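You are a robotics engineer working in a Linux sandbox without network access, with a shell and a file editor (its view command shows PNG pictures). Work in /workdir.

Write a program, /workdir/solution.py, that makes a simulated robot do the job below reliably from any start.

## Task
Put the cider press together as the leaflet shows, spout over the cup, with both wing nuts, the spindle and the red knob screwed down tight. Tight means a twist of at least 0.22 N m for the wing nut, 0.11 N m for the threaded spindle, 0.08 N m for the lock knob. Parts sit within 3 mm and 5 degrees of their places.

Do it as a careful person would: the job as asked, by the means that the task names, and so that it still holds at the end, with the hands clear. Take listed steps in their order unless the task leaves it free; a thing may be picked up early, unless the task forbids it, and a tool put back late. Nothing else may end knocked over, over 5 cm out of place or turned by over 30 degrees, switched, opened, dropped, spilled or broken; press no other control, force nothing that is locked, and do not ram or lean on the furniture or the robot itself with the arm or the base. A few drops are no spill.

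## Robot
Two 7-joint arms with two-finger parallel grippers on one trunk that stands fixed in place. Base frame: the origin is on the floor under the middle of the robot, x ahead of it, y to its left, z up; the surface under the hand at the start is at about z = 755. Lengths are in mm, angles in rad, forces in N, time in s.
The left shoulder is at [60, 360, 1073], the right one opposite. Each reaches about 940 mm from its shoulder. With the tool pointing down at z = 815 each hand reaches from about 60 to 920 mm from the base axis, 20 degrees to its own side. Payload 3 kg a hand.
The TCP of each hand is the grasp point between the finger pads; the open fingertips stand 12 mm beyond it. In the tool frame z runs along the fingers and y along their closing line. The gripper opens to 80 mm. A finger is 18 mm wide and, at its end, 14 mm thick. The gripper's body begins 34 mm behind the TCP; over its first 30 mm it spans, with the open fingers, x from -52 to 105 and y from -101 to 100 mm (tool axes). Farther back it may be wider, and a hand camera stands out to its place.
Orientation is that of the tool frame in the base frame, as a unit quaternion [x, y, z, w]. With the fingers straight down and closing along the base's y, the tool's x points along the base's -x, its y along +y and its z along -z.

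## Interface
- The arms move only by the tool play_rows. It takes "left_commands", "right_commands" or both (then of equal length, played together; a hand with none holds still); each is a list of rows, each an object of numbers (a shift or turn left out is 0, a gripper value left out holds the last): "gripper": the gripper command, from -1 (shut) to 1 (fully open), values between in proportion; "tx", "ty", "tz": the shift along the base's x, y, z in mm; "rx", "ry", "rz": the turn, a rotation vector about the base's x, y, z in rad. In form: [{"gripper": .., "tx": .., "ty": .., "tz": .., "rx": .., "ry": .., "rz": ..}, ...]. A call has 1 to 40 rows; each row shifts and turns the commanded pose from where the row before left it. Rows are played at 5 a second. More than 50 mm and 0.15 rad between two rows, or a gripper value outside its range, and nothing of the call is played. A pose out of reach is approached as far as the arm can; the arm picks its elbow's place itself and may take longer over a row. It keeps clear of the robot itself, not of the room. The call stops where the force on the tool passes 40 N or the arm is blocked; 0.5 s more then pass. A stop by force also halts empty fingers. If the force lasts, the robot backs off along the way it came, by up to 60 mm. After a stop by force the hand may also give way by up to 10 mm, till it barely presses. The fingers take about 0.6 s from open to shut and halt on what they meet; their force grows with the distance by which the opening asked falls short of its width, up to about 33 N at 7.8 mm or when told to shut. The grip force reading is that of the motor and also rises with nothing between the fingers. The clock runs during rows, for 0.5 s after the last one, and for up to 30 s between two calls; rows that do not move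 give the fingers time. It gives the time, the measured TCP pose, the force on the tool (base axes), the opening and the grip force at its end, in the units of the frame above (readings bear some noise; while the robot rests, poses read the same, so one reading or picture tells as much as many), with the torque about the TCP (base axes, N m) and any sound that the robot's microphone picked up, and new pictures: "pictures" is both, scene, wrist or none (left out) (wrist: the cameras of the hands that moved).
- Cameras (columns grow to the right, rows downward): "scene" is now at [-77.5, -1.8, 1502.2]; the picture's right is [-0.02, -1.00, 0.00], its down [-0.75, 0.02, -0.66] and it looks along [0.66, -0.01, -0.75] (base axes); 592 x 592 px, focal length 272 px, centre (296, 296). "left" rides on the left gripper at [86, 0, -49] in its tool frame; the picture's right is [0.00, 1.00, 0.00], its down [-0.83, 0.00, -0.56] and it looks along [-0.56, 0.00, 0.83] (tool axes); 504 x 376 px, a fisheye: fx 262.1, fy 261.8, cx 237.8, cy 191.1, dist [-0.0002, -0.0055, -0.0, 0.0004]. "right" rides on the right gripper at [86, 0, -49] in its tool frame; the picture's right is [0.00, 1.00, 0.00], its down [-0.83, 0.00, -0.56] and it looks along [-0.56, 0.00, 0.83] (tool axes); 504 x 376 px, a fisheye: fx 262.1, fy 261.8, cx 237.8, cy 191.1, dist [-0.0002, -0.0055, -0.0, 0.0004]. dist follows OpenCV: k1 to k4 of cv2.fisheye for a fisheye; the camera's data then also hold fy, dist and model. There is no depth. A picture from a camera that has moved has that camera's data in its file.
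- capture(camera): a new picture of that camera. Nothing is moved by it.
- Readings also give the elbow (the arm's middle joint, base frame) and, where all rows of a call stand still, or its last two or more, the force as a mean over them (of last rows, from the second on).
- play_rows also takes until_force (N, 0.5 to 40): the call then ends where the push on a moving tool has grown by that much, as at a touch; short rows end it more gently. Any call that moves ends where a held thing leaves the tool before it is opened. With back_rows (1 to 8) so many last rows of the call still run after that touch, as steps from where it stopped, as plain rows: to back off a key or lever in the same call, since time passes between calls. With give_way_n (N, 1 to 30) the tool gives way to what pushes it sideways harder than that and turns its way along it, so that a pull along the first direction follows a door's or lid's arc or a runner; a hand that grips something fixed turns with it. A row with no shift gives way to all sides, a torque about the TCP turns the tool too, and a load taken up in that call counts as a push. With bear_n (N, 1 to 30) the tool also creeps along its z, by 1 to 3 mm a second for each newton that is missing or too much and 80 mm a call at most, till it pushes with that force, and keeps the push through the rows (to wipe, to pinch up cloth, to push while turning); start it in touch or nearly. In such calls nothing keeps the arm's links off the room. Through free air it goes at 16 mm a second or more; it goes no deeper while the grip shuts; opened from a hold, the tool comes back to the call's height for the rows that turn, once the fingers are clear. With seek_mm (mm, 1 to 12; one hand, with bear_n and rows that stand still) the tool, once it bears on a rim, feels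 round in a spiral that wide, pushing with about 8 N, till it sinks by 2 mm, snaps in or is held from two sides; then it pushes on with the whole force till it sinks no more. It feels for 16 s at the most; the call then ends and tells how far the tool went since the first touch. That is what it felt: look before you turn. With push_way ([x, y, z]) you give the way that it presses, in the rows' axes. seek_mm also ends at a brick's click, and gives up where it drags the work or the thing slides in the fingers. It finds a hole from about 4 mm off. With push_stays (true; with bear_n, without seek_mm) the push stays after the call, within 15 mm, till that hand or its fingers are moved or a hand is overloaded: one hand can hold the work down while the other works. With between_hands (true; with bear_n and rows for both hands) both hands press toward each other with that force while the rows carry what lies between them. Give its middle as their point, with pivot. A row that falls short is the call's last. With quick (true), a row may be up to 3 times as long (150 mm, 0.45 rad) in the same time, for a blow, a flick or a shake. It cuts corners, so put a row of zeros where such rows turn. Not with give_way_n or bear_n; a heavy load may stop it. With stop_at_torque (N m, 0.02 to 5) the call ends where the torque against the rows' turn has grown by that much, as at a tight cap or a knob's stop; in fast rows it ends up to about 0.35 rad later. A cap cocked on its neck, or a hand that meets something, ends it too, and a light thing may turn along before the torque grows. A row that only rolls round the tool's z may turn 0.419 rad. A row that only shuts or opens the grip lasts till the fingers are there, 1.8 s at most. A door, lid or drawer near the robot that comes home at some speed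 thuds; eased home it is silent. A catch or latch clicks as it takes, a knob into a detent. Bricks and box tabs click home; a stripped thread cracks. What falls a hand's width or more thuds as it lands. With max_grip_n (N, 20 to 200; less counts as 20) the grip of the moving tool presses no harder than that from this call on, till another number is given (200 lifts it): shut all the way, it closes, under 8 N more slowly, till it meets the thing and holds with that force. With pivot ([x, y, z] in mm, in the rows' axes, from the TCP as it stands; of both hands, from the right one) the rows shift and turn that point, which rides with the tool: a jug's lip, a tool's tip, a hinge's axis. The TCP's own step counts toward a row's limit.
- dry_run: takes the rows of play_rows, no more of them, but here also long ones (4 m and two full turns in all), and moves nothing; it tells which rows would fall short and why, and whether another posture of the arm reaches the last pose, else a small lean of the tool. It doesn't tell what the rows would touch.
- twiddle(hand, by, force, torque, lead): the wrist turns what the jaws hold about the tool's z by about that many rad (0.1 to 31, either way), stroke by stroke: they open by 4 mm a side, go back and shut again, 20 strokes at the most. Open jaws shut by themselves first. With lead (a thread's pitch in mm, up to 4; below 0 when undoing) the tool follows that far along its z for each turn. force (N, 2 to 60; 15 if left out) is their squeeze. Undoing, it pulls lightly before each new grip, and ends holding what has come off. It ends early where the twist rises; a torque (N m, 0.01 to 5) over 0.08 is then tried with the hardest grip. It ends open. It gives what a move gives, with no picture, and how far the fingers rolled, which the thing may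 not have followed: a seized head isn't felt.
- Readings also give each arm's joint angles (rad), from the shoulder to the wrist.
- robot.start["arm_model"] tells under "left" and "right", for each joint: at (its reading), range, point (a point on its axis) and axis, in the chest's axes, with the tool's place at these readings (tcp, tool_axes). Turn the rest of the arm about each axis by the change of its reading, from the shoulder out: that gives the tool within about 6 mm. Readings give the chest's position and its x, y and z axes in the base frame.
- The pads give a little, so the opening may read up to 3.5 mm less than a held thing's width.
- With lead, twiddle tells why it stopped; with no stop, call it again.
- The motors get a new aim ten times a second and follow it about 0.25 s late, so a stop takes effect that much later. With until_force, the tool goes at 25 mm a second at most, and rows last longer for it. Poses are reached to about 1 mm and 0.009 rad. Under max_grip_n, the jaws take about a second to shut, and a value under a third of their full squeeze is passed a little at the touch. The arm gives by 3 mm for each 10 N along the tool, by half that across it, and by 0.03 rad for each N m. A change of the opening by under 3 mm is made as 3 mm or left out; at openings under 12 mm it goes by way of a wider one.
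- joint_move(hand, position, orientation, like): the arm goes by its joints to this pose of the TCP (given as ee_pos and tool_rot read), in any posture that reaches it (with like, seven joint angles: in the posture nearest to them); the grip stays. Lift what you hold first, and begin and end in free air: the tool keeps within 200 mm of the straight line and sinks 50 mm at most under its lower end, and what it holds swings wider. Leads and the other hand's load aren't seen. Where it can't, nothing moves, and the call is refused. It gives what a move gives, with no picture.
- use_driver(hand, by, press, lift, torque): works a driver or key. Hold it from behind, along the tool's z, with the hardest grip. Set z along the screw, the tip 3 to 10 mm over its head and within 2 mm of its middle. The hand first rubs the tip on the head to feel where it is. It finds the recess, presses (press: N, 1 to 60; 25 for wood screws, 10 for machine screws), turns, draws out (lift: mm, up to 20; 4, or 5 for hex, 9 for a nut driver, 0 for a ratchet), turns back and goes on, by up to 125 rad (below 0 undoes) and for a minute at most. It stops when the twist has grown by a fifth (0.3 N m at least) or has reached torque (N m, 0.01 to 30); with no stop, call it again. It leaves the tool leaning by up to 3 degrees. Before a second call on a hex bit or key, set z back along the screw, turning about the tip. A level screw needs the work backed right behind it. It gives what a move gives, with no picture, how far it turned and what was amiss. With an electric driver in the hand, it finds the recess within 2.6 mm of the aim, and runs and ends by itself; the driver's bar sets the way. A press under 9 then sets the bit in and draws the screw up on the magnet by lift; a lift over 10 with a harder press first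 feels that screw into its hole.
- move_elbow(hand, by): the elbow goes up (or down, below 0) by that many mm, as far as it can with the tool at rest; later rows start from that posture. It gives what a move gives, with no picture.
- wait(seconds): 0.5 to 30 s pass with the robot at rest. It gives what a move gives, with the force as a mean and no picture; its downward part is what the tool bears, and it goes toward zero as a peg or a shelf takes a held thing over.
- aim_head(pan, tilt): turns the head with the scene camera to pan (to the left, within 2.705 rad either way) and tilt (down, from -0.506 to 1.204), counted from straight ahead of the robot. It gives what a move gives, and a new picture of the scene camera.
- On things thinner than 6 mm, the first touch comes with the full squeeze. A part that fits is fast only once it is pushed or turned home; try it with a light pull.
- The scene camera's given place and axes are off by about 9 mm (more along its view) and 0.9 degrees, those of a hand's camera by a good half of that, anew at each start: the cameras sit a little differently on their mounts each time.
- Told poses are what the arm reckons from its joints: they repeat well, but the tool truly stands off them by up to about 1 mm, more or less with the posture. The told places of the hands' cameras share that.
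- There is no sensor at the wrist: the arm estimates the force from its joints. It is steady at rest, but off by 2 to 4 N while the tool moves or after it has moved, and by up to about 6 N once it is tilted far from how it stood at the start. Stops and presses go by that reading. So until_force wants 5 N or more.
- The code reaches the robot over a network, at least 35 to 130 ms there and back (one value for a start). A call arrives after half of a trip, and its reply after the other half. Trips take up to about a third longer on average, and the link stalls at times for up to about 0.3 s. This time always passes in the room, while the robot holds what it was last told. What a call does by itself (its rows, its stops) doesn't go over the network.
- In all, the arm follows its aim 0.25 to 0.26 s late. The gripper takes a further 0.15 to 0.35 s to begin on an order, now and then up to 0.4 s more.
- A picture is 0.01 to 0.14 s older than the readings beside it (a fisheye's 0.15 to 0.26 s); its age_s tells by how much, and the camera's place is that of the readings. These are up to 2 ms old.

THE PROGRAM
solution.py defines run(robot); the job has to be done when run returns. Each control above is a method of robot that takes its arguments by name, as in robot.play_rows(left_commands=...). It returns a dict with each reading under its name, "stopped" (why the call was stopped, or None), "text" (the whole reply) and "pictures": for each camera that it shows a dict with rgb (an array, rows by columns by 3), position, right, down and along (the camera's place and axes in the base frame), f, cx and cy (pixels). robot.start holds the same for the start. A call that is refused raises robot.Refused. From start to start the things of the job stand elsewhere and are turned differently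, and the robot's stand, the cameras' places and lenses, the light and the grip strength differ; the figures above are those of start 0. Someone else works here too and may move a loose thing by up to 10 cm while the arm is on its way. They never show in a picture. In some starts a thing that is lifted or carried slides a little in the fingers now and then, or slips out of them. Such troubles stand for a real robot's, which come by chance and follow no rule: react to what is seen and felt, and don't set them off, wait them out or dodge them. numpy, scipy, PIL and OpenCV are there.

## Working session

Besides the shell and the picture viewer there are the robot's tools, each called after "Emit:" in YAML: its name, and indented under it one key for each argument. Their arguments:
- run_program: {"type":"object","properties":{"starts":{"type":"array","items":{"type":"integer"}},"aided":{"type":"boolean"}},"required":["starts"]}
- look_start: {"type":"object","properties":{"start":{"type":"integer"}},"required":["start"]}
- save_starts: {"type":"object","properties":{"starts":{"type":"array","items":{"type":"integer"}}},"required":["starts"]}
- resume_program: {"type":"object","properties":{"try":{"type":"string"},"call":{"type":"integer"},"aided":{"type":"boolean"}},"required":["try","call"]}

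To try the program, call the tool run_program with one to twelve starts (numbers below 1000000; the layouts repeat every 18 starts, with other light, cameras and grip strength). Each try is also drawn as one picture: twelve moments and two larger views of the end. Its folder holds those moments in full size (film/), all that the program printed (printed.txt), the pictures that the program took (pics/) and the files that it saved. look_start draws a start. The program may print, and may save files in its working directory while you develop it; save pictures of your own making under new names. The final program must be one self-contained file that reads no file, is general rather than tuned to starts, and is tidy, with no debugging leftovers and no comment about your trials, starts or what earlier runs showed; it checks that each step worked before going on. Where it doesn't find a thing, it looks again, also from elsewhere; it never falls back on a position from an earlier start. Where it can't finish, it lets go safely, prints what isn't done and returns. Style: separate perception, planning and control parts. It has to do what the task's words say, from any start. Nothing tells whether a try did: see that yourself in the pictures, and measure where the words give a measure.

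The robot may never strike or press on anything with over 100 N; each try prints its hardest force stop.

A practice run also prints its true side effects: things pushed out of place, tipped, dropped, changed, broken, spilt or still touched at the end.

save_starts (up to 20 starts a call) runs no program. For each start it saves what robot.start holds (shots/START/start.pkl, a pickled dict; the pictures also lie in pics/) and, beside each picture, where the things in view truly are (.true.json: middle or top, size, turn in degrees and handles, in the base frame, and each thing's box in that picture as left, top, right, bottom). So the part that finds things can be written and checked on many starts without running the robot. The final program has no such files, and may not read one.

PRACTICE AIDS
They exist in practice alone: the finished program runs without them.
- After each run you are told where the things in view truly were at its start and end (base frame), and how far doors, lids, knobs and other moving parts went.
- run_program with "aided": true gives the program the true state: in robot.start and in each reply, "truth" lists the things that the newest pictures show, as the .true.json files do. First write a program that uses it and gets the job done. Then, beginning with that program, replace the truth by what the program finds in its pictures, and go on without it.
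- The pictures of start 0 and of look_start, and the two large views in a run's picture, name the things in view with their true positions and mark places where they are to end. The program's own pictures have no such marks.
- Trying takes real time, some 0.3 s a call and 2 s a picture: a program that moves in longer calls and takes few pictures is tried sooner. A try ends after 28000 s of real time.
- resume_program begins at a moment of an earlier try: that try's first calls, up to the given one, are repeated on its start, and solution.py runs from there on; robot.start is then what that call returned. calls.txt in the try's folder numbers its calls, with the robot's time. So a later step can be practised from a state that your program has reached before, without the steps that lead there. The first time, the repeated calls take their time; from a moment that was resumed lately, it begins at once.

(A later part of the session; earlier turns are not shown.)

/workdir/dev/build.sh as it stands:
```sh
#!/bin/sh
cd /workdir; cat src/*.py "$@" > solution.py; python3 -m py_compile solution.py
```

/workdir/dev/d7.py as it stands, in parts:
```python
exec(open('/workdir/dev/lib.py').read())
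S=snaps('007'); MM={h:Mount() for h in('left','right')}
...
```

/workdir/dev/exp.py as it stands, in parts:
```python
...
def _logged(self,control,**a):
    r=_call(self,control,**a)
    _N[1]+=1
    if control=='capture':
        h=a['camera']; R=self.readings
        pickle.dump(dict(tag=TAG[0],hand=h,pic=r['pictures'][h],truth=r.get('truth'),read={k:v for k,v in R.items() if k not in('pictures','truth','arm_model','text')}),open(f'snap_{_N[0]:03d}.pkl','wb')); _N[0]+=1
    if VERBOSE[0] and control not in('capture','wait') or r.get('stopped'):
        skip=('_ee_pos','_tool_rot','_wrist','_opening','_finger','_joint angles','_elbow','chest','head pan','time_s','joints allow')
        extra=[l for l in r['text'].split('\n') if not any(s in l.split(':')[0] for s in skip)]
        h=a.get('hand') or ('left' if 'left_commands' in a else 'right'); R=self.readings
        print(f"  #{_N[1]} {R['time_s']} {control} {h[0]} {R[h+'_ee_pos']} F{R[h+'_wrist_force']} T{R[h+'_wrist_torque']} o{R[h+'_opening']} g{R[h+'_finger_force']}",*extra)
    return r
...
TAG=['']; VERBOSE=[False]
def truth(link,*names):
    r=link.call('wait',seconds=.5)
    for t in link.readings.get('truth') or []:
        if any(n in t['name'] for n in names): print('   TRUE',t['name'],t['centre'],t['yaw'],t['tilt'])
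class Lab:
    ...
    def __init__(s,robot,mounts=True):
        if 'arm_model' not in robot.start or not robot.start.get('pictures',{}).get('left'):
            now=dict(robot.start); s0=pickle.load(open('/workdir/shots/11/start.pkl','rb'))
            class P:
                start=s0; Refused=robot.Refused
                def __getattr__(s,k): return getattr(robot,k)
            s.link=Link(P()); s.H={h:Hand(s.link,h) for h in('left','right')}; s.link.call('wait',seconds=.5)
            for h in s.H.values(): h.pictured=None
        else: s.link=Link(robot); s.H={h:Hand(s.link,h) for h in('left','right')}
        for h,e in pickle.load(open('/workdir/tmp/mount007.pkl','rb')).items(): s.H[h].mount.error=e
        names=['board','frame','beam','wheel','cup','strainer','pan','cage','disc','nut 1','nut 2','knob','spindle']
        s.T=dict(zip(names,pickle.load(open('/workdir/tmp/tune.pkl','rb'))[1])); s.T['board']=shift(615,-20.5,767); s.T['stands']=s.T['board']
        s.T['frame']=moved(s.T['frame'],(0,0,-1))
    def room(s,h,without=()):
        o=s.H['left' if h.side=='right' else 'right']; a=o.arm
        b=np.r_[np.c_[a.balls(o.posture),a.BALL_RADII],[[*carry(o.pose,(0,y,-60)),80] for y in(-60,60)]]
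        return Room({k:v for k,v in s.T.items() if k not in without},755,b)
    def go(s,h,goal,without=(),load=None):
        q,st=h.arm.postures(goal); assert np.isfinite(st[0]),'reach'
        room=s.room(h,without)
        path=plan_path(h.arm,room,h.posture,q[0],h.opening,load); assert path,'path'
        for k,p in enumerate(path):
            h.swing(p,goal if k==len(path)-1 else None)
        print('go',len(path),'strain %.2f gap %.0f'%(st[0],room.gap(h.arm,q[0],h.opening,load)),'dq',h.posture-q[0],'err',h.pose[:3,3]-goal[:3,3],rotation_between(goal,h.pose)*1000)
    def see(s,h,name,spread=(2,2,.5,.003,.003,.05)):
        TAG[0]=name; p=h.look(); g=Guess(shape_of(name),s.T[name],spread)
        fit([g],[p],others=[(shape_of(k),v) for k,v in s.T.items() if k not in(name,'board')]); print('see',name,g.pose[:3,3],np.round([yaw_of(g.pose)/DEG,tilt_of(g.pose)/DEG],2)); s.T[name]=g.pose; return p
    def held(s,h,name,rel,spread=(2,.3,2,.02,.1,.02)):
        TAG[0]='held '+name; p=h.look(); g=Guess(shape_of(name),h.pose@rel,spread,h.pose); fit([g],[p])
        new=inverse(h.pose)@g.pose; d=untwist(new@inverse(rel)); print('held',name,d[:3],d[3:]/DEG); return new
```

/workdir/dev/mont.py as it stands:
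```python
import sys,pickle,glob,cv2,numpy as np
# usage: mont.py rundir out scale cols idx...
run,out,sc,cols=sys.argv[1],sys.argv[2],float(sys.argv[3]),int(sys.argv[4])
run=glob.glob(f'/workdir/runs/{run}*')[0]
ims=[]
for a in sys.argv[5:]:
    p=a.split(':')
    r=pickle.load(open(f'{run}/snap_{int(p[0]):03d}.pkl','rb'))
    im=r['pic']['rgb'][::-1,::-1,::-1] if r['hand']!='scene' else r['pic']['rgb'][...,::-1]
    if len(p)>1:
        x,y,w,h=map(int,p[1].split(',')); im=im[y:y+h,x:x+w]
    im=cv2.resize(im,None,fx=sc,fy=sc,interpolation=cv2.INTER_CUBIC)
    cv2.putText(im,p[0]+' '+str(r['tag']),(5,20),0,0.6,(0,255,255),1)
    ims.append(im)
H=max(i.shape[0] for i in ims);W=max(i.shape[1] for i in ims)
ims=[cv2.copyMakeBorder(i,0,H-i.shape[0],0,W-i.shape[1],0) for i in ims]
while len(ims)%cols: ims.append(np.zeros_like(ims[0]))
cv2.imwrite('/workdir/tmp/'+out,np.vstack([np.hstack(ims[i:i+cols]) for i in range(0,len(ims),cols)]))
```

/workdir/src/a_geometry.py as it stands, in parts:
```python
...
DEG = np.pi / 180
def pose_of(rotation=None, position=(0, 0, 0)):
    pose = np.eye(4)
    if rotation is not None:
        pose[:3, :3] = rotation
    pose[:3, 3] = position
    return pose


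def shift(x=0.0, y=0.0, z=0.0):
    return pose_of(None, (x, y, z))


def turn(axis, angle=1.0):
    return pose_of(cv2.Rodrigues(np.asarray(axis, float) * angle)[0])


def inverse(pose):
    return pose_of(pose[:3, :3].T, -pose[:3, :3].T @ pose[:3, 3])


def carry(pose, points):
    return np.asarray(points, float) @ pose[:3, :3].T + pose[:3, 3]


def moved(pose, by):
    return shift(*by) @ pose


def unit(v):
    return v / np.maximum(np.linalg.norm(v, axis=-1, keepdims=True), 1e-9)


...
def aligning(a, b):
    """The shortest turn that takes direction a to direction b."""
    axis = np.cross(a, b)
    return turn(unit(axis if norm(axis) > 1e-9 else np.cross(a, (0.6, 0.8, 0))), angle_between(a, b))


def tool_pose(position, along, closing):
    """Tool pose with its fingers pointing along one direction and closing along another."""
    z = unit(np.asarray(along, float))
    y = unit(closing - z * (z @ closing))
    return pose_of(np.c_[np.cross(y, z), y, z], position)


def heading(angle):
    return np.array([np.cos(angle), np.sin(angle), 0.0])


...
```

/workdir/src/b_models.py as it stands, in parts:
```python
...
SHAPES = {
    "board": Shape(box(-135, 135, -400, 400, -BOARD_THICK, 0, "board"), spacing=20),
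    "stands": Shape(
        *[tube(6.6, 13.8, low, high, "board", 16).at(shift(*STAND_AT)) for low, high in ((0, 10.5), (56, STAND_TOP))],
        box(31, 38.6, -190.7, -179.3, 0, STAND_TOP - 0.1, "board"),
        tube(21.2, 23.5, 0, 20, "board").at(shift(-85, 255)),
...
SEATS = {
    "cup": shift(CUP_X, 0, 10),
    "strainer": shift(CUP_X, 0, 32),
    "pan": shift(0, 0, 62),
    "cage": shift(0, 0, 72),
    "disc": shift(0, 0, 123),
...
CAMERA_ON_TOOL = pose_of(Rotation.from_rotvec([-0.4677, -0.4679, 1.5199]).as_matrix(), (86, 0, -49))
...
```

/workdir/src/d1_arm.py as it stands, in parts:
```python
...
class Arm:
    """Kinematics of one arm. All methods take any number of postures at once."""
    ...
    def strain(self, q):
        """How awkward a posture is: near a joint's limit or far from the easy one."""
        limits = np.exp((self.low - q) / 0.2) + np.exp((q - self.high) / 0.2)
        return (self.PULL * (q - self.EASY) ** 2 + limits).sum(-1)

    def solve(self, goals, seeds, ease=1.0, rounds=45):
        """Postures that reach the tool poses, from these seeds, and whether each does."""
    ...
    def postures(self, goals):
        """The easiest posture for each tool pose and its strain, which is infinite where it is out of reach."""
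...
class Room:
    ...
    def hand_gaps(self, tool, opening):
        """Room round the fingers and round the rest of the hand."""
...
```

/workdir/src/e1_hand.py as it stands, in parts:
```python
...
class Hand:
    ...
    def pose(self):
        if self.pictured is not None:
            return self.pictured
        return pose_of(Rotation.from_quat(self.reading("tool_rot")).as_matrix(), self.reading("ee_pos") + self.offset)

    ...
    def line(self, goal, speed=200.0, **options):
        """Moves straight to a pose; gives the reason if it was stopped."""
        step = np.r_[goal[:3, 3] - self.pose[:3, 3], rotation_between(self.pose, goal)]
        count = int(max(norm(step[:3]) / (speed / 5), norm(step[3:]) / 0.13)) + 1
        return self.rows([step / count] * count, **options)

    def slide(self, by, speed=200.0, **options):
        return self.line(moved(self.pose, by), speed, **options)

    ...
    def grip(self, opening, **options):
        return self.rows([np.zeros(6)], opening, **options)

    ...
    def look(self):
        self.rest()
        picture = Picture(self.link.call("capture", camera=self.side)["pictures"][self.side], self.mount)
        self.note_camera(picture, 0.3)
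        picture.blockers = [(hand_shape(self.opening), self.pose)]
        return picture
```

Emit:
resume_program:
  try: "012_start11"
  call: 125
  aided: true

```text
start 11: the program ran to its end; ended at 359 s after 81 calls; force stops 0; side effects: none; picture: runs/014_start11/film.png
truly, at the start (base frame, mm): enamel juice cup middle [530.0, 145.0, 787.0], turned -90.0 degrees; cup strainer middle [456.0, 232.0, 768.0], turned 171.0 degrees; spouted pan middle [662.0, 190.0, 786.0], turned -90.0 degrees; slatted cage middle [699.0, 358.0, 804.0], turned 153.0 degrees; pressing disc middle [473.0, 368.0, 785.0], turned 31.0 degrees; cross beam middle [720.0, -290.0, 790.0], turned -90.0 degrees; hand wheel middle [620.0, -335.0, 785.0], turned -90.0 degrees; wing nut middle [453.0, -199.0, 763.0], turned -133.0 degrees; wing nut middle [438.0, -262.0, 763.0], turned 154.0 degrees; threaded spindle middle [580.0, -187.0, 778.0], turned 101.0 degrees; lock knob middle [484.0, -143.0, 782.0], turned -1.0 degrees; press frame middle [618.0, -20.0, 877.0], turned -90.0 degrees; cider making board middle [615.0, -20.0, 793.0], turned -90.0 degrees
truly, at the end (base frame, mm): enamel juice cup middle [530.0, 145.0, 787.0], turned -90.0 degrees; cup strainer middle [456.0, 232.0, 768.0], turned 171.0 degrees; spouted pan middle [662.0, 190.0, 786.0], turned -90.0 degrees; slatted cage middle [699.0, 358.0, 804.0], turned 153.0 degrees; pressing disc middle [471.0, 368.0, 784.0], turned 32.0 degrees; cross beam middle [649.0, -21.0, 972.0], turned -91.0 degrees; hand wheel middle [620.0, -335.0, 785.0], turned -90.0 degrees; wing nut middle [453.0, -199.0, 763.0], turned -133.0 degrees; wing nut middle [647.0, -121.0, 989.0], turned 2.0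 degrees; threaded spindle middle [580.0, -187.0, 778.0], turned 101.0 degrees; lock knob middle [484.0, -143.0, 782.0], turned -1.0 degrees; press frame middle [618.0, -20.0, 877.0], turned -91.0 degrees; cider making board middle [615.0, -20.0, 793.0], turned -90.0 degrees
1.0, 877.0], -90.0)] [0.23 0.16 0.05] -135.9 15.5 25.5 []
11 [0.27 0.07 0.21] [([649.0, -121.0, 989.0], 71.0), ([618.0, -21.0, 877.0], -90.0)] [0.17 0.03 0.07] -141.3 15.9 25.9 []
12 [ 0.15 -0.06  0.39] [([649.0, -121.0, 989.0], 67.0), ([618.0, -21.0, 877.0], -90.0)] [ 0.06 -0.05  0.33] -145.9 15.9 25.8 []
13 [ 0.16 -0.19  0.48] [([649.0, -121.0, 989.0], 63.0), ([618.0, -21.0, 877.0], -90.0)] [-0.05 -0.15  0.33] -151.1 15.9 25.6 []
14 [0.13 0.   0.57] [([649.0, -121.0, 989.0], 58.0), ([618.0, -21.0, 877.0], -90.0)] [ 0.36 -0.02  0.42] -155.8 16.3 25.9 []
15 [ 0.34 -0.08  0.77] [([649.0, -121.0, 989.0], 54.0), ([618.0, -21.0, 877.0], -90.0)] [ 0.38 -0.11  0.48] -160.7 16.3 25.7 []
16 [ 0.32 -0.09  0.82] [([649.0, -121.0, 989.0], 50.0), ([618.0, -21.0, 877.0], -90.0)] [ 0.63 -0.23  0.6 ] -165.3 16.3 25.9 []
17 [ 0.23 -0.1   0.81] [([649.0, -121.0, 989.0], 45.0), ([618.0, -21.0, 877.0], -90.0)] [ 0.18 -0.03  0.62] -170.2 16.6 26.2 []
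18 [ 0.33 -0.21  1.12] [([649.0, -121.0, 989.0], 41.0), ([618.0, -21.0, 877.0], -90.0)] [0.02 0.07 0.84] -175.0 16.6 25.9 []
19 [-0.08  0.23  1.12] [([649.0, -121.0, 989.0], 37.0), ([618.0, -21.0, 877.0], -90.0)] [ 0.34 -0.2   0.97] -179.8 17.0 25.3 []
20 [ 0.35 -0.1   1.13] [([649.0, -121.0, 989.0], 35.0), ([618.0, -21.0, 877.0], -90.0)] [ 0.3  -0.05  0.92] 175.3 18.5 26.1 []
21 [ 0.29 -0.1   1.31] [([649.0, -121.0, 989.0], 32.0), ([618.0, -21.0, 877.0], -91.0)] [0.16 0.1  1.06] 170.4 19.6 25.4 []
22 [ 0.15 -0.03  1.42] [([649.0, -121.0, 989.0], 28.0), ([618.0, -21.0, 877.0], -91.0)] [ 0.32 -0.27  1.2 ] 165.6 20.4 25.8 []
23 [0.21 0.05 1.36] [([649.0, -121.0, 989.0], 24.0), ([618.0, -21.0, 877.0], -91.0)] [0.02 0.34 1.13] 160.7 21.1 26.1 []
24 [ 0.17 -0.01  1.51] [([649.0, -121.0, 989.0], 21.0), ([618.0, -21.0, 877.0], -91.0)] [0.15 0.01 1.28] 155.9 21.8 26.3 []
25 [0.14 0.16 1.56] [([649.0, -121.0, 989.0], 17.0), ([618.0, -21.0, 877.0], -91.0)] [0.09 0.32 1.3 ] 150.8 22.9 26.3 []
26 [ 0.36 -0.16  1.87] [([649.0, -121.0, 989.0], 14.0), ([618.0, -20.0, 877.0], -91.0)] [0.16 0.27 1.54] 145.9 23.7 25.7 []
27 [0.14 0.16 1.92] [([649.0, -121.0, 989.0], 10.0), ([618.0, -20.0, 877.0], -91.0)] [ 0.31 -0.43  1.64] 141.4 24.4 26.0 []
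28 [ 0.27 -0.06  2.05] [([648.0, -121.0, 989.0], 6.0), ([618.0, -20.0, 877.0], -91.0)] [ 0.31 -0.3   1.73] 136.3 25.2 25.6 []
29 [0.21 0.17 1.91] [([647.0, -121.0, 989.0], 2.0), ([618.0, -20.0, 877.0], -91.0)] [0.23 0.13 1.63] 131.3 26.6 26.1 []
[([647.0, -121.0, 989.0], 2.0), ([618.0, -20.0, 877.0], -91.0)]
```

```bash
cd /workdir; head -24 runs/014*/printed.txt | cut -c1-620
```

```text
16.3 [ 0.15  0.13 -0.02] [([650.0, -121.0, 989.0], 75.0), ([618.0, -21.0, 877.0], -90.0)] [ 0.47  0.34 -0.1   1.82  0.04  0.98 -0.94]
back [ 0.1   0.13 -0.09] [([650.0, -121.0, 989.0], 75.0), ([618.0, -21.0, 877.0], -90.0)] [ 0.07  0.1  -0.03] -99.65464348941322
back [ 0.08 -0.1   0.11] [([650.0, -121.0, 989.0], 75.0), ([618.0, -21.0, 877.0], -90.0)] [ 0.08 -0.04  0.14] -93.40182460280178
back [ 0.09 -0.03  0.09] [([650.0, -121.0, 989.0], 75.0), ([618.0, -21.0, 877.0], -90.0)] [0.1  0.05 0.13] -87.4855238388209
back [ 0.1   0.04 -0.01] [([650.0, -121.0, 989.0], 76.0), ([618.0, -21.0, 877.0], -90.0)] [0.09 0.06 0.05] -81.649323859084
0 [ 0.19 -0.03  0.32] [([650.0, -121.0, 989.0], 74.0), ([618.0, -21.0, 877.0], -90.0)] [ 0.22 -0.01  0.19] -86.2 15.2 26.0 []
1 [ 0.28 -0.11  0.32] [([650.0, -121.0, 989.0], 74.0), ([618.0, -21.0, 877.0], -90.0)] [ 0.26 -0.08  0.22] -91.1 15.5 26.1 []
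2 [ 0.23 -0.06  0.2 ] [([650.0, -121.0, 989.0], 74.0), ([618.0, -21.0, 877.0], -90.0)] [ 0.22 -0.07  0.13] -96.2 15.9 26.1 []
3 [0.1  0.03 0.17] [([649.0, -121.0, 989.0], 74.0), ([618.0, -21.0, 877.0], -90.0)] [0.08 0.04 0.14] -101.3 16.3 26.3 []
4 [ 0.18 -0.06  0.13] [([649.0, -121.0, 989.0], 73.0), ([618.0, -21.0, 877.0], -90.0)] [ 0.17 -0.06  0.09] -106.1 16.3 25.7 []
5 [ 0.01 -0.05  0.11] [([649.0, -121.0, 989.0], 73.0), ([618.0, -21.0, 877.0], -90.0)] [ 0.02 -0.03  0.05] -111.3 16.3 25.7 []
6 [ 0.05 -0.11  0.01] [([649.0, -121.0, 989.0], 73.0), ([618.0, -21.0, 877.0], -90.0)] [ 0.07 -0.06 -0.01] -116.4 15.9 26.4 []
7 [0.01 0.06 0.09] [([649.0, -121.0, 989.0], 74.0), ([618.0, -21.0, 877.0], -90.0)] [0.06 0.12 0.02] -121.4 15.5 25.9 []
8 [ 0.16 -0.22 -0.02] [([649.0, -121.0, 989.0], 74.0), ([618.0, -21.0, 877.0], -90.0)] [ 0.19 -0.13 -0.05] -126.8 15.2 26.4 []
9 [ 0.08 -0.03  0.21] [([649.0, -121.0, 989.0], 73.0), ([618.0, -21.0, 877.0], -90.0)] [0.13 0.02 0.09] -131.2 15.2 26.6 []
10 [0.05 0.1  0.14] [([649.0, -121.0, 989.0], 73.0), ([618.0, -21.0, 877.0], -90.0)] [0.23 0.16 0.05] -135.9 15.5 25.5 []
11 [0.27 0.07 0.21] [([649.0, -121.0, 989.0], 71.0), ([618.0, -21.0, 877.0], -90.0)] [0.17 0.03 0.07] -141.3 15.9 25.9 []
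12 [ 0.15 -0.06  0.39] [([649.0, -121.0, 989.0], 67.0), ([618.0, -21.0, 877.0], -90.0)] [ 0.06 -0.05  0.33] -145.9 15.9 25.8 []
13 [ 0.16 -0.19  0.48] [([649.0, -121.0, 989.0], 63.0), ([618.0, -21.0, 877.0], -90.0)] [-0.05 -0.15  0.33] -151.1 15.9 25.6 []
14 [0.13 0.   0.57] [([649.0, -121.0, 989.0], 58.0), ([618.0, -21.0, 877.0], -90.0)] [ 0.36 -0.02  0.42] -155.8 16.3 25.9 []
15 [ 0.34 -0.08  0.77] [([649.0, -121.0, 989.0], 54.0), ([618.0, -21.0, 877.0], -90.0)] [ 0.38 -0.11  0.48] -160.7 16.3 25.7 []
16 [ 0.32 -0.09  0.82] [([649.0, -121.0, 989.0], 50.0), ([618.0, -21.0, 877.0], -90.0)] [ 0.63 -0.23  0.6 ] -165.3 16.3 25.9 []
17 [ 0.23 -0.1   0.81] [([649.0, -121.0, 989.0], 45.0), ([618.0, -21.0, 877.0], -90.0)] [ 0.18 -0.03  0.62] -170.2 16.6 26.2 []
18 [ 0.33 -0.21  1.12] [([649.0, -121.0, 989.0], 41.0), ([618.0, -21.0, 877.0], -90.0)] [0.02 0.07 0.84] -175.0 16.6 25.9 []
```

```bash
cd /workdir; tail -1 runs/014*/calls.txt
cat > dev/x5.py <<'E'
def side(L,tag,*n):
    TAG[0]=tag; L.H['left'].look(); truth(L.link,*n)
def run(robot):
    L=Lab(robot); R=L.H['right']; Lf=L.H['left']; T=L.T; T['beam']=T['frame']@SEATS['beam']; T['nut 2']=T['frame']@SEATS['nut 1']
    R.grip(40)
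    name='spindle'
    def grasp(N):
        up=unit(N[:3,2]*(1,1,0)); p=carry(N,(0,0,69)); p[2]=767+15
        return tool_pose(p,-Z,np.cross(-Z,up))
    N=T[name]; print(N)
    g=grasp(N)
    L.go(R,moved(g,(0,0,90))); L.see(R,name,(2,2,.5,.05,.05,.1)); N=T[name]; g=grasp(N); print('gaps',L.room(R,[name]).hand_gaps(g,40))
    VERBOSE[0]=True
    R.line(moved(g,(0,0,25))); R.line(g,until_force=10); R.grip(0); rel=inverse(R.pose)@N; print(rel); assert R.opening>20
    R.slide((0,0,90)); rel=L.held(R,name,rel,(2,.3,2,.05,.1,.1)); print(rel); del T[name]
    S=T['frame']@shift(0,0,219.5)
    def goal_for(rel,yaw):
        P=tool_pose((0,0,0),heading(yaw),np.cross(heading(yaw),Z)); 
        P=aligning((P@rel)[:3,2],Z)@P
        return moved(P,S[:3,3]-(P@rel)[:3,3])
    goal=goal_for(rel,.4)
    VERBOSE[0]=False
    L.go(R,moved(goal,(0,0,30)),load=(SHAPES[name],rel))
    cam=pose_of(tool_pose((0,0,0),unit(np.array([0,-1,-.25])),np.array([1,0,0]))[:3,:3]@turn(Z,np.pi/2)[:3,:3],carry(S,(0,220,75)))
    for c in (cam,cam@turn(Z,np.pi)):
        try: L.go(Lf,c@inverse(CAMERA_ON_TOOL)); break
        except AssertionError as e: print(e)
    VERBOSE[0]=True
    rel=L.held(R,name,rel,(1,.3,1,.03,.05,.05)); print(rel)
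    goal=goal_for(rel,.4)
    R.line(moved(goal,(0,0,5)),100); R.look(); print('err',goal[:3,3]-R.pose[:3,3]); side(L,'above','spindle','beam')
    R.line(moved(goal,(0,0,-70)),until_force=6); L.held(R,name,rel); print('left',goal[:3,3]-R.pose[:3,3]); side(L,'down','spindle')
    R.grip(45); side(L,'open','spindle'); R.slide(-50*R.pose[:3,2]+10*Z); R.look(); side(L,'away','spindle')
E
sh dev/build.sh dev/exp.py dev/x1.py dev/x5.py
```

```text
206 358.7 s wait
```

Emit:
resume_program:
  try: "014_start11"
  call: 206
  aided: true

```text
start 11: the program crashed; ended at 374 s after 13 calls; force stops 0; side effects: press spindle is still touched; picture: runs/015_start11/film.png
truly, at the start (base frame, mm): enamel juice cup middle [530.0, 145.0, 787.0], turned -90.0 degrees; cup strainer middle [456.0, 232.0, 768.0], turned 171.0 degrees; spouted pan middle [662.0, 190.0, 786.0], turned -90.0 degrees; slatted cage middle [699.0, 358.0, 804.0], turned 153.0 degrees; pressing disc middle [473.0, 368.0, 785.0], turned 31.0 degrees; cross beam middle [720.0, -290.0, 790.0], turned -90.0 degrees; hand wheel middle [620.0, -335.0, 785.0], turned -90.0 degrees; wing nut middle [453.0, -199.0, 763.0], turned -133.0 degrees; wing nut middle [438.0, -262.0, 763.0], turned 154.0 degrees; threaded spindle middle [580.0, -187.0, 778.0], turned 101.0 degrees; lock knob middle [484.0, -143.0, 782.0], turned -1.0 degrees; press frame middle [618.0, -20.0, 877.0], turned -90.0 degrees; cider making board middle [615.0, -20.0, 793.0], turned -90.0 degrees
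truly, at the end (base frame, mm): enamel juice cup middle [530.0, 145.0, 787.0], turned -90.0 degrees; cup strainer middle [456.0, 232.0, 768.0], turned 171.0 degrees; spouted pan middle [662.0, 190.0, 786.0], turned -90.0 degrees; slatted cage middle [699.0, 358.0, 804.0], turned 153.0 degrees; pressing disc middle [471.0, 368.0, 784.0], turned 32.0 degrees; cross beam middle [649.0, -21.0, 972.0], turned -91.0 degrees; hand wheel middle [620.0, -335.0, 785.0], turned -90.0 degrees; wing nut middle [453.0, -199.0, 763.0], turned -133.0 degrees; wing nut middle [647.0, -121.0, 989.0], turned 2.0 degrees; threaded spindle middle [579.0, -187.0, 868.0], turned 101.0 degrees; lock knob middle [484.0, -143.0, 782.0], turned -1.0 degrees; press frame middle [618.0, -20.0, 877.0], turned -91.0 degrees; cider making board middle [615.0, -20.0, 793.0], turned -90.0 degrees
[[   0.57    0.07   -0.82  620.44]
 [  -0.82    0.11   -0.56 -160.68]
 [   0.05    0.99    0.11  772.85]
 [   0.      0.      0.      1.  ]]
go 3 strain 0.09 gap 34 dq [ 0.    0.   -0.    0.    0.01 -0.   -0.01] err [ 0.45 -0.08 -0.28] [ 2.5  -1.31  0.03]
see spindle [ 620.44 -161.05  772.87] [-55.28  83.26]
gaps (np.float64(3.0), np.float64(9.783067179013779))
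  #8 369.1 play_rows r [563.1, -198.6, 807.5] F[-1.7, -0.1, -0.3] T[0.06, -0.17, 0.13] o39.6 g0.0
  #9 370.7 play_rows r [563.3, -198.6, 782.2] F[0.0, -0.5, -2.2] T[0.18, 0.11, -0.03] o39.6 g0.1
  #10 371.8 play_rows r [563.2, -198.6, 782.1] F[0.1, 0.3, -2.2] T[0.19, 0.12, -0.04] o24.8 g25.9 left_mean force: [0.46, -1.03, 0.04] right_mean force: [0.01, -0.17, -2.15]
[[ -0.    -0.12   0.99 -68.31]
 [ -1.     0.05   0.01  -0.5 ]
 [ -0.05  -0.99  -0.12   9.14]
 [  0.     0.     0.     1.  ]]
  #11 373.0 play_rows r [562.2, -198.8, 871.7] F[-1.8, -0.6, -3.6] T[-0.05, 0.02, 0.07] o24.8 g26.3
held spindle [-0.06 -0.11 -0.11] [ 0.67  0.79 -0.83]
[[ -0.02  -0.13   0.99 -68.24]
 [ -1.     0.06  -0.01   0.26]
 [ -0.06  -0.99  -0.13   9.98]
 [  0.     0.     0.     1.  ]]
Traceback (most recent call last):
  File "solution.py", line 916, in run
    L.go(R,moved(goal,(0,0,30)),load=(SHAPES[name],rel))
    ~~~~^^^^^^^^^^^^^^^^^^^^^^^^^^^^^^^^^^^^^^^^^^^^^^^^
  File "solution.py", line 860, in go
    q,st=h.arm.postures(goal); assert np.isfinite(st[0]),'reach'
                                      ~~~~~~~~~~~^^^^^^^
AssertionError: reach
```

```bash
cd /workdir; head -14 runs/015*/printed.txt | cut -c1-620; ls runs/015*
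```

```text
[[   0.57    0.07   -0.82  620.44]
 [  -0.82    0.11   -0.56 -160.68]
 [   0.05    0.99    0.11  772.85]
 [   0.      0.      0.      1.  ]]
go 3 strain 0.09 gap 34 dq [ 0.    0.   -0.    0.    0.01 -0.   -0.01] err [ 0.45 -0.08 -0.28] [ 2.5  -1.31  0.03]
see spindle [ 620.44 -161.05  772.87] [-55.28  83.26]
gaps (np.float64(3.0), np.float64(9.783067179013779))
  #8 369.1 play_rows r [563.1, -198.6, 807.5] F[-1.7, -0.1, -0.3] T[0.06, -0.17, 0.13] o39.6 g0.0
  #9 370.7 play_rows r [563.3, -198.6, 782.2] F[0.0, -0.5, -2.2] T[0.18, 0.11, -0.03] o39.6 g0.1
  #10 371.8 play_rows r [563.2, -198.6, 782.1] F[0.1, 0.3, -2.2] T[0.19, 0.12, -0.04] o24.8 g25.9 left_mean force: [0.46, -1.03, 0.04] right_mean force: [0.01, -0.17, -2.15]
[[ -0.    -0.12   0.99 -68.31]
 [ -1.     0.05   0.01  -0.5 ]
 [ -0.05  -0.99  -0.12   9.14]
 [  0.     0.     0.     1.  ]]
calls.txt
film
film.png
pics
printed.txt
snap_000.pkl
snap_001.pkl
solution.py
```

```bash
cd /workdir; cat > tmp/t.py <<'E'
exec(open('dev/lib.py').read())
s=pickle.load(open('shots/11/start.pkl','rb'))
a=Arm(s,'right'); print(np.array(s['arm_model']['right']['range']).T, a.low,a.high)
rng=np.random.default_rng(0)
for yaw in (-.8,-.4,0,.4,.8,1.2,1.6):
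  for pitch in (0,7,20,35):
    z=heading(yaw)*np.cos(pitch*DEG)-Z*np.sin(pitch*DEG)
    g=tool_pose((650,-21,1085),z,np.cross(heading(yaw),Z))
    q,st=a.postures(g)
    seeds=a.low+(a.high-a.low)*rng.random((100,7))
    q2,ok=a.solve(np.repeat(g[None],100,0),seeds,rounds=80); s2=np.where(ok,a.strain(q2),np.inf); k=s2.argmin()
    print(yaw,pitch,'%.2f'%st[0],q[0],'| %.2f'%s2[k],q2[k],ok.sum())
E
python3 tmp/t.py
```

```text
[[-2.86 -1.73 -2.86  0.1  -2.86 -0.58 -3.65]
 [ 2.86  1.73  2.86  3.04  2.86  3.12  2.08]] [-2.78 -1.65 -2.78  0.68 -2.78 -0.25 -3.57] [2.78 1.65 2.78 2.96 2.78 3.04 2.  ]
-0.8 0 0.44 [ 0.91  0.54 -0.1   1.67 -1.5   1.59 -0.93] | 0.44 [ 0.91  0.54 -0.1   1.67 -1.5   1.59 -0.93] 61
-0.8 7 0.39 [ 0.88  0.5  -0.07  1.67 -1.42  1.52 -0.97] | 0.39 [ 0.88  0.5  -0.07  1.67 -1.42  1.52 -0.97] 49
-0.8 20 0.31 [ 0.81  0.45 -0.03  1.66 -1.25  1.4  -1.06] | 0.31 [ 0.81  0.45 -0.03  1.66 -1.25  1.4  -1.06] 52
-0.8 35 0.22 [ 0.74  0.4   0.01  1.64 -1.03  1.29 -1.19] | 0.22 [ 0.74  0.4   0.01  1.64 -1.03  1.29 -1.19] 56
-0.4 0 0.58 [ 0.76  0.33  0.    1.97 -1.85  1.28 -0.79] | 0.58 [ 0.76  0.33  0.    1.97 -1.85  1.28 -0.79] 51
-0.4 7 0.52 [ 0.72  0.3   0.03  1.96 -1.76  1.18 -0.86] | 0.52 [ 0.72  0.3   0.03  1.96 -1.76  1.18 -0.86] 58
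-0.4 20 0.41 [ 0.67  0.26  0.05  1.94 -1.54  1.01 -1.04] | 0.41 [ 0.67  0.26  0.05  1.94 -1.54  1.01 -1.04] 58
-0.4 35 0.28 [ 0.61  0.24  0.05  1.9  -1.22  0.88 -1.3 ] | 0.28 [ 0.61  0.24  0.05  1.9  -1.22  0.88 -1.3 ] 47
0 0 0.95 [ 0.61  0.21  0.04  2.12 -2.31  0.96 -0.57] | 0.95 [ 0.61  0.21  0.04  2.12 -2.31  0.96 -0.57] 53
0 7 0.84 [ 0.55  0.19  0.08  2.09 -2.21  0.82 -0.67] | 0.84 [ 0.55  0.19  0.08  2.09 -2.21  0.82 -0.67] 55
0 20 0.64 [ 0.49  0.18  0.1   2.04 -1.94  0.59 -0.93] | 0.64 [ 0.49  0.18  0.1   2.04 -1.94  0.59 -0.93] 62
0 35 0.40 [ 0.46  0.18  0.07  2.01 -1.44  0.44 -1.4 ] | 0.40 [ 0.46  0.18  0.07  2.01 -1.44  0.44 -1.4 ] 45
0.4 0 inf [ 0.49  0.17  0.05  2.15 -2.78  0.76 -0.17] | inf [-1.54 -0.36  2.05  2.13 -2.78  0.7   0.17] 0
0.4 7 inf [-0.13  0.21  0.68  2.09 -2.78  0.6  -0.35] | inf [-0.12  0.21  0.67  2.09 -2.78  0.6  -0.35] 0
0.4 20 1.62 [-0.4   0.3   0.94  1.99 -2.55  0.34 -0.76] | 1.62 [-0.4   0.3   0.94  1.99 -2.55  0.34 -0.76] 60
0.4 35 0.76 [ 0.07  0.23  0.35  1.97 -1.7   0.05 -1.5 ] | 0.76 [ 0.07  0.23  0.35  1.97 -1.7   0.05 -1.5 ] 71
0.8 0 1.69 [0.26 0.18 0.2  2.14 2.66 0.79 0.31] | 1.69 [0.26 0.18 0.2  2.14 2.66 0.79 0.31] 43
0.8 7 1.49 [0.4  0.17 0.08 2.09 2.59 0.63 0.41] | 1.49 [0.4  0.17 0.08 2.09 2.59 0.63 0.41] 54
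0.8 20 1.09 [0.52 0.18 0.01 1.99 2.33 0.34 0.69] | 1.09 [0.52 0.18 0.01 1.99 2.33 0.34 0.69] 55
0.8 35 0.79 [0.54 0.19 0.06 2.   1.56 0.15 1.46] | 0.79 [0.54 0.19 0.06 2.   1.56 0.15 1.46] 60
1.2 0 0.78 [0.15 0.26 0.21 2.08 2.09 1.04 0.65] | 0.78 [0.15 0.26 0.21 2.08 2.09 1.04 0.65] 39
1.2 7 0.72 [0.2  0.23 0.18 2.06 1.99 0.92 0.75] | 0.72 [0.2  0.23 0.18 2.06 1.99 0.92 0.75] 50
1.2 20 0.60 [0.26 0.2  0.16 2.02 1.74 0.72 0.98] | 0.60 [0.26 0.2  0.16 2.02 1.74 0.72 0.98] 54
1.2 35 0.50 [0.32 0.19 0.14 1.99 1.31 0.59 1.37] | 0.50 [0.32 0.19 0.14 1.99 1.31 0.59 1.37] 58
1.6 0 0.53 [0.02 0.42 0.25 1.87 1.64 1.34 0.84] | 0.53 [0.02 0.42 0.25 1.87 1.64 1.34 0.84] 33
1.6 7 0.49 [0.06 0.38 0.22 1.87 1.56 1.25 0.91] | 0.49 [0.06 0.38 0.22 1.87 1.56 1.25 0.91] 39
1.6 20 0.42 [0.13 0.33 0.19 1.85 1.37 1.12 1.06] | 0.42 [0.13 0.33 0.19 1.85 1.37 1.12 1.06] 39
1.6 35 0.36 [0.21 0.3  0.15 1.82 1.1  1.   1.27] | 0.36 [0.21 0.3  0.15 1.82 1.1  1.   1.27] 44
```

```bash
cd /workdir; sed -i 's/goal_for(rel,.4)/goal_for(rel,-.3)/' dev/x5.py; sh dev/build.sh dev/exp.py dev/x1.py dev/x5.py
```

```text
(no output)
```

Emit:
resume_program:
  try: "014_start11"
  call: 206
  aided: true

```text
start 11: the program crashed; ended at 379 s after 17 calls; force stops 0; side effects: none; picture: runs/016_start11/film.png
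truly, at the start (base frame, mm): enamel juice cup middle [530.0, 145.0, 787.0], turned -90.0 degrees; cup strainer middle [456.0, 232.0, 768.0], turned 171.0 degrees; spouted pan middle [662.0, 190.0, 786.0], turned -90.0 degrees; slatted cage middle [699.0, 358.0, 804.0], turned 153.0 degrees; pressing disc middle [473.0, 368.0, 785.0], turned 31.0 degrees; cross beam middle [720.0, -290.0, 790.0], turned -90.0 degrees; hand wheel middle [620.0, -335.0, 785.0], turned -90.0 degrees; wing nut middle [453.0, -199.0, 763.0], turned -133.0 degrees; wing nut middle [438.0, -262.0, 763.0], turned 154.0 degrees; threaded spindle middle [580.0, -187.0, 778.0], turned 101.0 degrees; lock knob middle [484.0, -143.0, 782.0], turned -1.0 degrees; press frame middle [618.0, -20.0, 877.0], turned -90.0 degrees; cider making board middle [615.0, -20.0, 793.0], turned -90.0 degrees
truly, at the end (base frame, mm): enamel juice cup middle [530.0, 145.0, 787.0], turned -90.0 degrees; cup strainer middle [456.0, 232.0, 768.0], turned 171.0 degrees; spouted pan middle [662.0, 190.0, 786.0], turned -90.0 degrees; slatted cage middle [699.0, 358.0, 804.0], turned 153.0 degrees; pressing disc middle [471.0, 368.0, 784.0], turned 32.0 degrees; cross beam middle [649.0, -21.0, 972.0], turned -91.0 degrees; hand wheel middle [620.0, -335.0, 785.0], turned -90.0 degrees; wing nut middle [453.0, -199.0, 763.0], turned -133.0 degrees; wing nut middle [647.0, -121.0, 989.0], turned 2.0 degrees; threaded spindle middle [550.0, -173.0, 778.0], turned -178.0 degrees; lock knob middle [484.0, -143.0, 782.0], turned -1.0 degrees; press frame middle [618.0, -20.0, 877.0], turned -91.0 degrees; cider making board middle [615.0, -20.0, 793.0], turned -90.0 degrees; leaflet middle [940.0, 232.0, 888.0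], turned -87.0 degrees
pindle [ 620.54 -160.97  772.68] [-55.3   83.22]
gaps (np.float64(3.0), np.float64(9.675655596131268))
  #8 367.5 play_rows r [563.5, -198.6, 807.4] F[0.9, 0.4, -0.4] T[0.08, 0.24, 0.1] o39.6 g0.1
  #9 369.1 play_rows r [563.5, -198.6, 782.3] F[-0.8, 0.3, 0.5] T[0.06, -0.16, 0.09] o39.6 g0.1
  #10 370.4 play_rows r [563.5, -198.6, 782.3] F[-0.5, 0.7, 0.1] T[0.05, -0.12, 0.09] o24.8 g25.7 left_mean force: [1.67, -0.6, 1.6] right_mean force: [-0.55, 0.5, 0.35]
[[ -0.01  -0.12   0.99 -68.19]
 [ -1.     0.06  -0.     0.32]
 [ -0.06  -0.99  -0.12   9.62]
 [  0.     0.     0.     1.  ]]
  #11 371.7 play_rows r [562.6, -198.4, 871.9] F[0.1, -0.2, -0.7] T[0.1, 0.0, 0.01] o0.0 g19.7 stopped in row 3 (right hand): the held thing left the tool; the commanded pose is now the measured one
held spindle [ 2.9  -0.05 -2.52] [-0.18  0.79 -1.22]
[[ -0.03  -0.13   0.99 -65.12]
 [ -1.     0.06  -0.03   1.75]
 [ -0.05  -0.99  -0.13   8.03]
 [  0.     0.     0.     1.  ]]
go 3 strain 0.58 gap 60 dq [-0.   -0.    0.01 -0.    0.    0.   -0.  ] err [-0.15  0.08  0.48] [ 1.21 -0.6  -0.33]
Traceback (most recent call last):
  File "solution.py", line 919, in run
    try: L.go(Lf,c@inverse(CAMERA_ON_TOOL)); break
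         ~~~~^^^^^^^^^^^^^^^^^^^^^^^^^^^^^^
  File "solution.py", line 864, in go
    h.swing(p,goal if k==len(path)-1 else None)
    ~~~~~~~^^^^^^^^^^^^^^^^^^^^^^^^^^^^^^^^^^^^
  File "solution.py", line 799, in swing
    return self.act("joint_move", hand=self.side, position=(goal[:3, 3] - self.offset).tolist(),
           ~~~~~~~~^^^^^^^^^^^^^^^^^^^^^^^^^^^^^^^^^^^^^^^^^^^^^^^^^^^^^^^^^^^^^^^^^^^^^^^^^^^^^
  File "solution.py", line 774, in act
    return self.link.call(control, **arguments)
           ~~~~~~~~~~~~~~^^^^^^^^^^^^^^^^^^^^^^
  File "solution.py", line 823, in _logged
    r=_call(self,control,**a)
  File "solution.py", line 731, in call
    raise Setback(f"{control} was refused: {refusal}") from None
<run_path>.Setback: joint_move was refused: it found no way there; nothing moved
```

```bash
cd /workdir; tail -n +18 runs/016*/printed.txt | head -20| cut -c1-620; python3 dev/mont.py 016 a.png 1.0 3 2 4 5 6 8 9;  tail -1 runs/016*/calls.txt
```

```text
 [ -1.     0.06  -0.03   1.75]
 [ -0.05  -0.99  -0.13   8.03]
 [  0.     0.     0.     1.  ]]
go 3 strain 0.58 gap 60 dq [-0.   -0.    0.01 -0.    0.    0.   -0.  ] err [-0.15  0.08  0.48] [ 1.21 -0.6  -0.33]
Traceback (most recent call last):
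  File "solution.py", line 919, in run
    try: L.go(Lf,c@inverse(CAMERA_ON_TOOL)); break
         ~~~~^^^^^^^^^^^^^^^^^^^^^^^^^^^^^^
  File "solution.py", line 864, in go
    h.swing(p,goal if k==len(path)-1 else None)
    ~~~~~~~^^^^^^^^^^^^^^^^^^^^^^^^^^^^^^^^^^^^
  File "solution.py", line 799, in swing
    return self.act("joint_move", hand=self.side, position=(goal[:3, 3] - self.offset).tolist(),
           ~~~~~~~~^^^^^^^^^^^^^^^^^^^^^^^^^^^^^^^^^^^^^^^^^^^^^^^^^^^^^^^^^^^^^^^^^^^^^^^^^^^^^
222 378.8 s joint_moveTraceback (most recent call last):
  File "/workdir/dev/mont.py", line 8, in <module>
    r=pickle.load(open(f'{run}/snap_{int(p[0]):03d}.pkl','rb'))
                  ~~~~^^^^^^^^^^^^^^^^^^^^^^^^^^^^^^^^^^^^^^^^
FileNotFoundError: [Errno 2] No such file or directory: '/workdir/runs/016_start11/snap_002.pkl'
```

View /workdir/tmp/a.png

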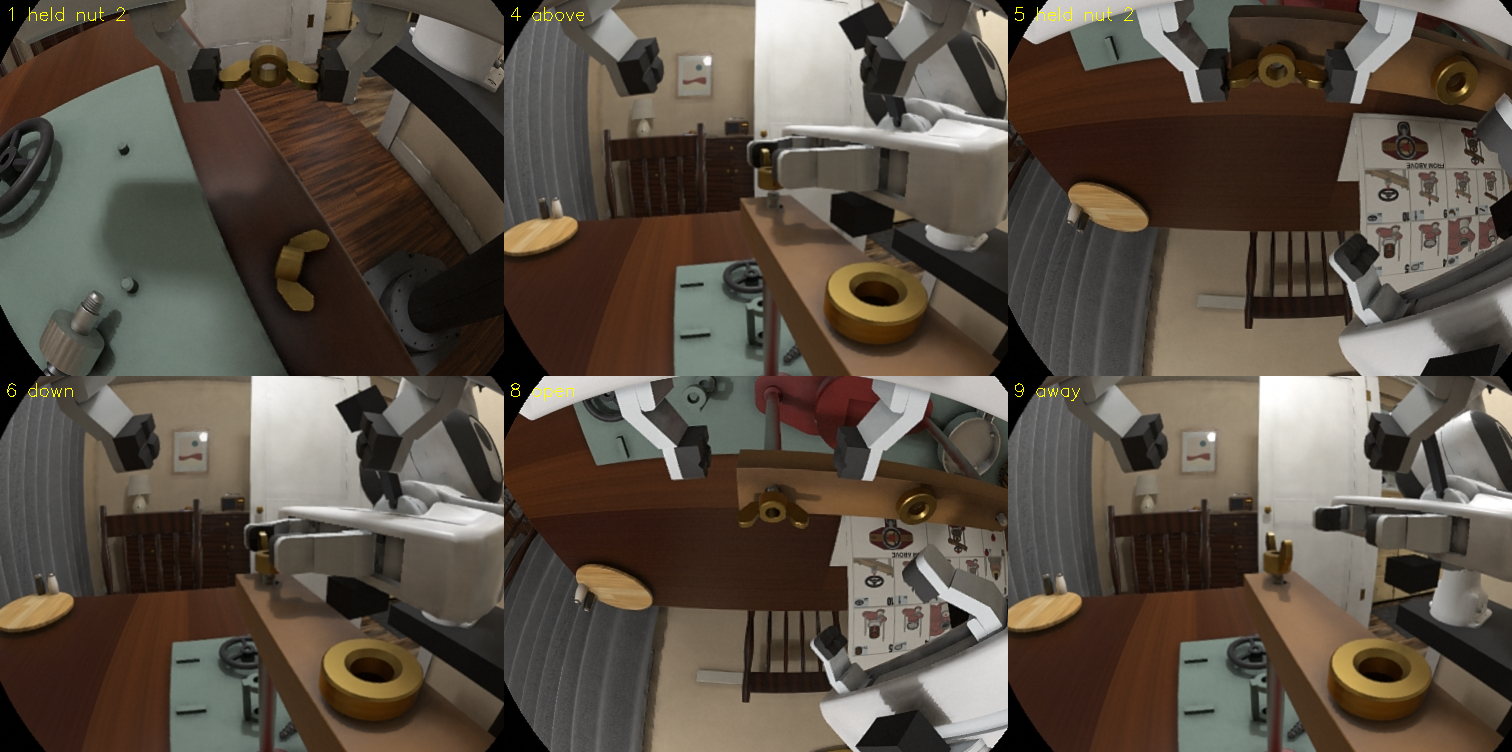

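```bash
cd /workdir; tail -2 runs/015*/calls.txt; cat > dev/x5.py <<'E'
def side(L,tag,*n):
    TAG[0]=tag; L.H['left'].look(); truth(L.link,*n)
def run(robot):
    L=Lab(robot); R=L.H['right']; Lf=L.H['left']; T=L.T; T['beam']=T['frame']@SEATS['beam']; T['nut 2']=T['frame']@SEATS['nut 1']
    name='spindle'; del T[name]
    rel=pose_of(Rotation.from_matrix([[-.02,-.13,.99],[-1,.06,-.01],[-.06,-.99,-.13]]).as_matrix(),(-68.24,.26,9.98))
    S=T['frame']@shift(-.7,0,219.5)
    def goal_for(rel,yaw):
        P=tool_pose((0,0,0),heading(yaw),np.cross(heading(yaw),Z)); 
        P=aligning((P@rel)[:3,2],Z)@P
        return moved(P,S[:3,3]-(P@rel)[:3,3])
    goal=goal_for(rel,-.3)
    VERBOSE[0]=False
    L.go(R,moved(goal,(0,0,30)),load=(SHAPES[name],rel))
    cam=pose_of(tool_pose((0,0,0),unit(np.array([-.3,-1,-.25])),np.array([1,0,0]))[:3,:3]@turn(Z,np.pi/2)[:3,:3],carry(S,(80,250,85)))
    for c in (cam,cam@turn(Z,np.pi)):
        try: L.go(Lf,c@inverse(CAMERA_ON_TOOL)); break
        except (AssertionError,Setback) as e: print(e)
    VERBOSE[0]=True
    rel=L.held(R,name,rel,(1,.3,1,.03,.05,.05)); print(rel)
    goal=goal_for(rel,-.3)
    R.line(moved(goal,(0,0,5)),100); R.look(); print('err',goal[:3,3]-R.pose[:3,3]); side(L,'above','spindle','beam')
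    R.line(moved(goal,(0,0,-70)),until_force=6); L.held(R,name,rel); print('left',goal[:3,3]-R.pose[:3,3]); side(L,'down','spindle')
    R.grip(45); side(L,'open','spindle'); R.slide(-50*R.pose[:3,2]+10*Z); R.look(); side(L,'away','spindle')
E
sh dev/build.sh dev/exp.py dev/x1.py dev/x5.py; sed -i 's/^ims=\[\]/ims=[]; import os; os.system(f"rm -f \/workdir\/tmp\/{out}")/' dev/mont.py
```

```text
218 374.0 s wait
219 374.0 s capture
```

Emit:
resume_program:
  try: "015_start11"
  call: 219
  aided: true

```text
start 11: the program ran to its end; ended at 403 s after 29 calls; force stops 0; side effects: none; picture: runs/017_start11/film.png
truly, at the start (base frame, mm): enamel juice cup middle [530.0, 145.0, 787.0], turned -90.0 degrees; cup strainer middle [456.0, 232.0, 768.0], turned 171.0 degrees; spouted pan middle [662.0, 190.0, 786.0], turned -90.0 degrees; slatted cage middle [699.0, 358.0, 804.0], turned 153.0 degrees; pressing disc middle [473.0, 368.0, 785.0], turned 31.0 degrees; cross beam middle [720.0, -290.0, 790.0], turned -90.0 degrees; hand wheel middle [620.0, -335.0, 785.0], turned -90.0 degrees; wing nut middle [453.0, -199.0, 763.0], turned -133.0 degrees; wing nut middle [438.0, -262.0, 763.0], turned 154.0 degrees; threaded spindle middle [580.0, -187.0, 778.0], turned 101.0 degrees; lock knob middle [484.0, -143.0, 782.0], turned -1.0 degrees; press frame middle [618.0, -20.0, 877.0], turned -90.0 degrees; cider making board middle [615.0, -20.0, 793.0], turned -90.0 degrees
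truly, at the end (base frame, mm): enamel juice cup middle [530.0, 145.0, 787.0], turned -90.0 degrees; cup strainer middle [456.0, 232.0, 768.0], turned 171.0 degrees; spouted pan middle [662.0, 190.0, 786.0], turned -90.0 degrees; slatted cage middle [699.0, 358.0, 804.0], turned 153.0 degrees; pressing disc middle [471.0, 368.0, 784.0], turned 32.0 degrees; cross beam middle [649.0, -21.0, 972.0], turned -91.0 degrees; hand wheel middle [620.0, -335.0, 785.0], turned -90.0 degrees; wing nut middle [453.0, -199.0, 763.0], turned -133.0 degrees; wing nut middle [647.0, -121.0, 989.0], turned 2.0 degrees; threaded spindle middle [650.0, -21.0, 991.0], turned 178.0 degrees; lock knob middle [484.0, -143.0, 782.0], turned -1.0 degrees; press frame middle [618.0, -20.0, 877.0], turned -91.0 degrees; cider making board middle [615.0, -20.0, 793.0], turned -90.0 degrees; leaflet middle [940.0, 232.0, 888.0], turned -87.0 degrees
go 3 strain 0.57 gap 60 dq [-0.04  0.    0.05  0.   -0.    0.02 -0.  ] err [-0.03  0.03 -0.24] [ 0.11 -1.83 -4.49]
go 1 strain 0.15 gap 11 dq [-0.03  0.    0.04  0.   -0.02 -0.01  0.01] err [-0.2  -0.21 -0.08] [ 0.89 -0.66 -0.63]
held spindle [ 0.28  0.14 -0.19] [ 0.07 -0.68  0.83]
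[[ -0.    -0.12   0.99 -68.07]
 [ -1.     0.06   0.    -0.61]
 [ -0.06  -0.99  -0.12   8.98]
 [  0.     0.     0.     1.  ]]
  #8 386.3 play_rows r [648.2, -19.8, 1060.6] F[-1.1, -0.5, 0.7] T[0.44, 0.45, 0.04] o24.8 g25.7
err [ 0.41  0.04 -5.01]
   TRUE cross beam [649.0, -21.0, 972.0] -91.0 0
   TRUE threaded spindle [649.0, -21.0, 1039.0] 178.0 0
  #14 392.3 play_rows r [648.2, -20.3, 1014.3] F[-1.7, -0.9, 0.1] T[0.3, 0.35, 0.09] o24.8 g25.9 stopped in row 2 (right hand): the force on the tool changed by as much as was asked; the commanded pose now lies on the row's line, as far along as the tool got
held spindle [-0.03  0.04  0.06] [-0.1   0.06 -0.39]
left [-0.07  0.44 41.76]
   TRUE threaded spindle [650.0, -21.0, 992.0] 178.0 0
  #20 396.4 play_rows r [648.2, -20.6, 1013.8] F[-1.2, -0.4, 0.6] T[0.22, 0.39, -0.09] o44.8 g0.1 left_mean force: [1.16, 0.04, -0.11] right_mean force: [-1.35, -0.57, 0.23]
   TRUE threaded spindle [650.0, -21.0, 991.0] 178.0 0
  #24 399.5 play_rows r [600.4, -5.8, 1029.4] F[-0.6, 0.3, 0.9] T[0.3, 0.39, -0.17] o44.8 g0.0
   TRUE threaded spindle [650.0, -21.0, 991.0] 178.0 0
```

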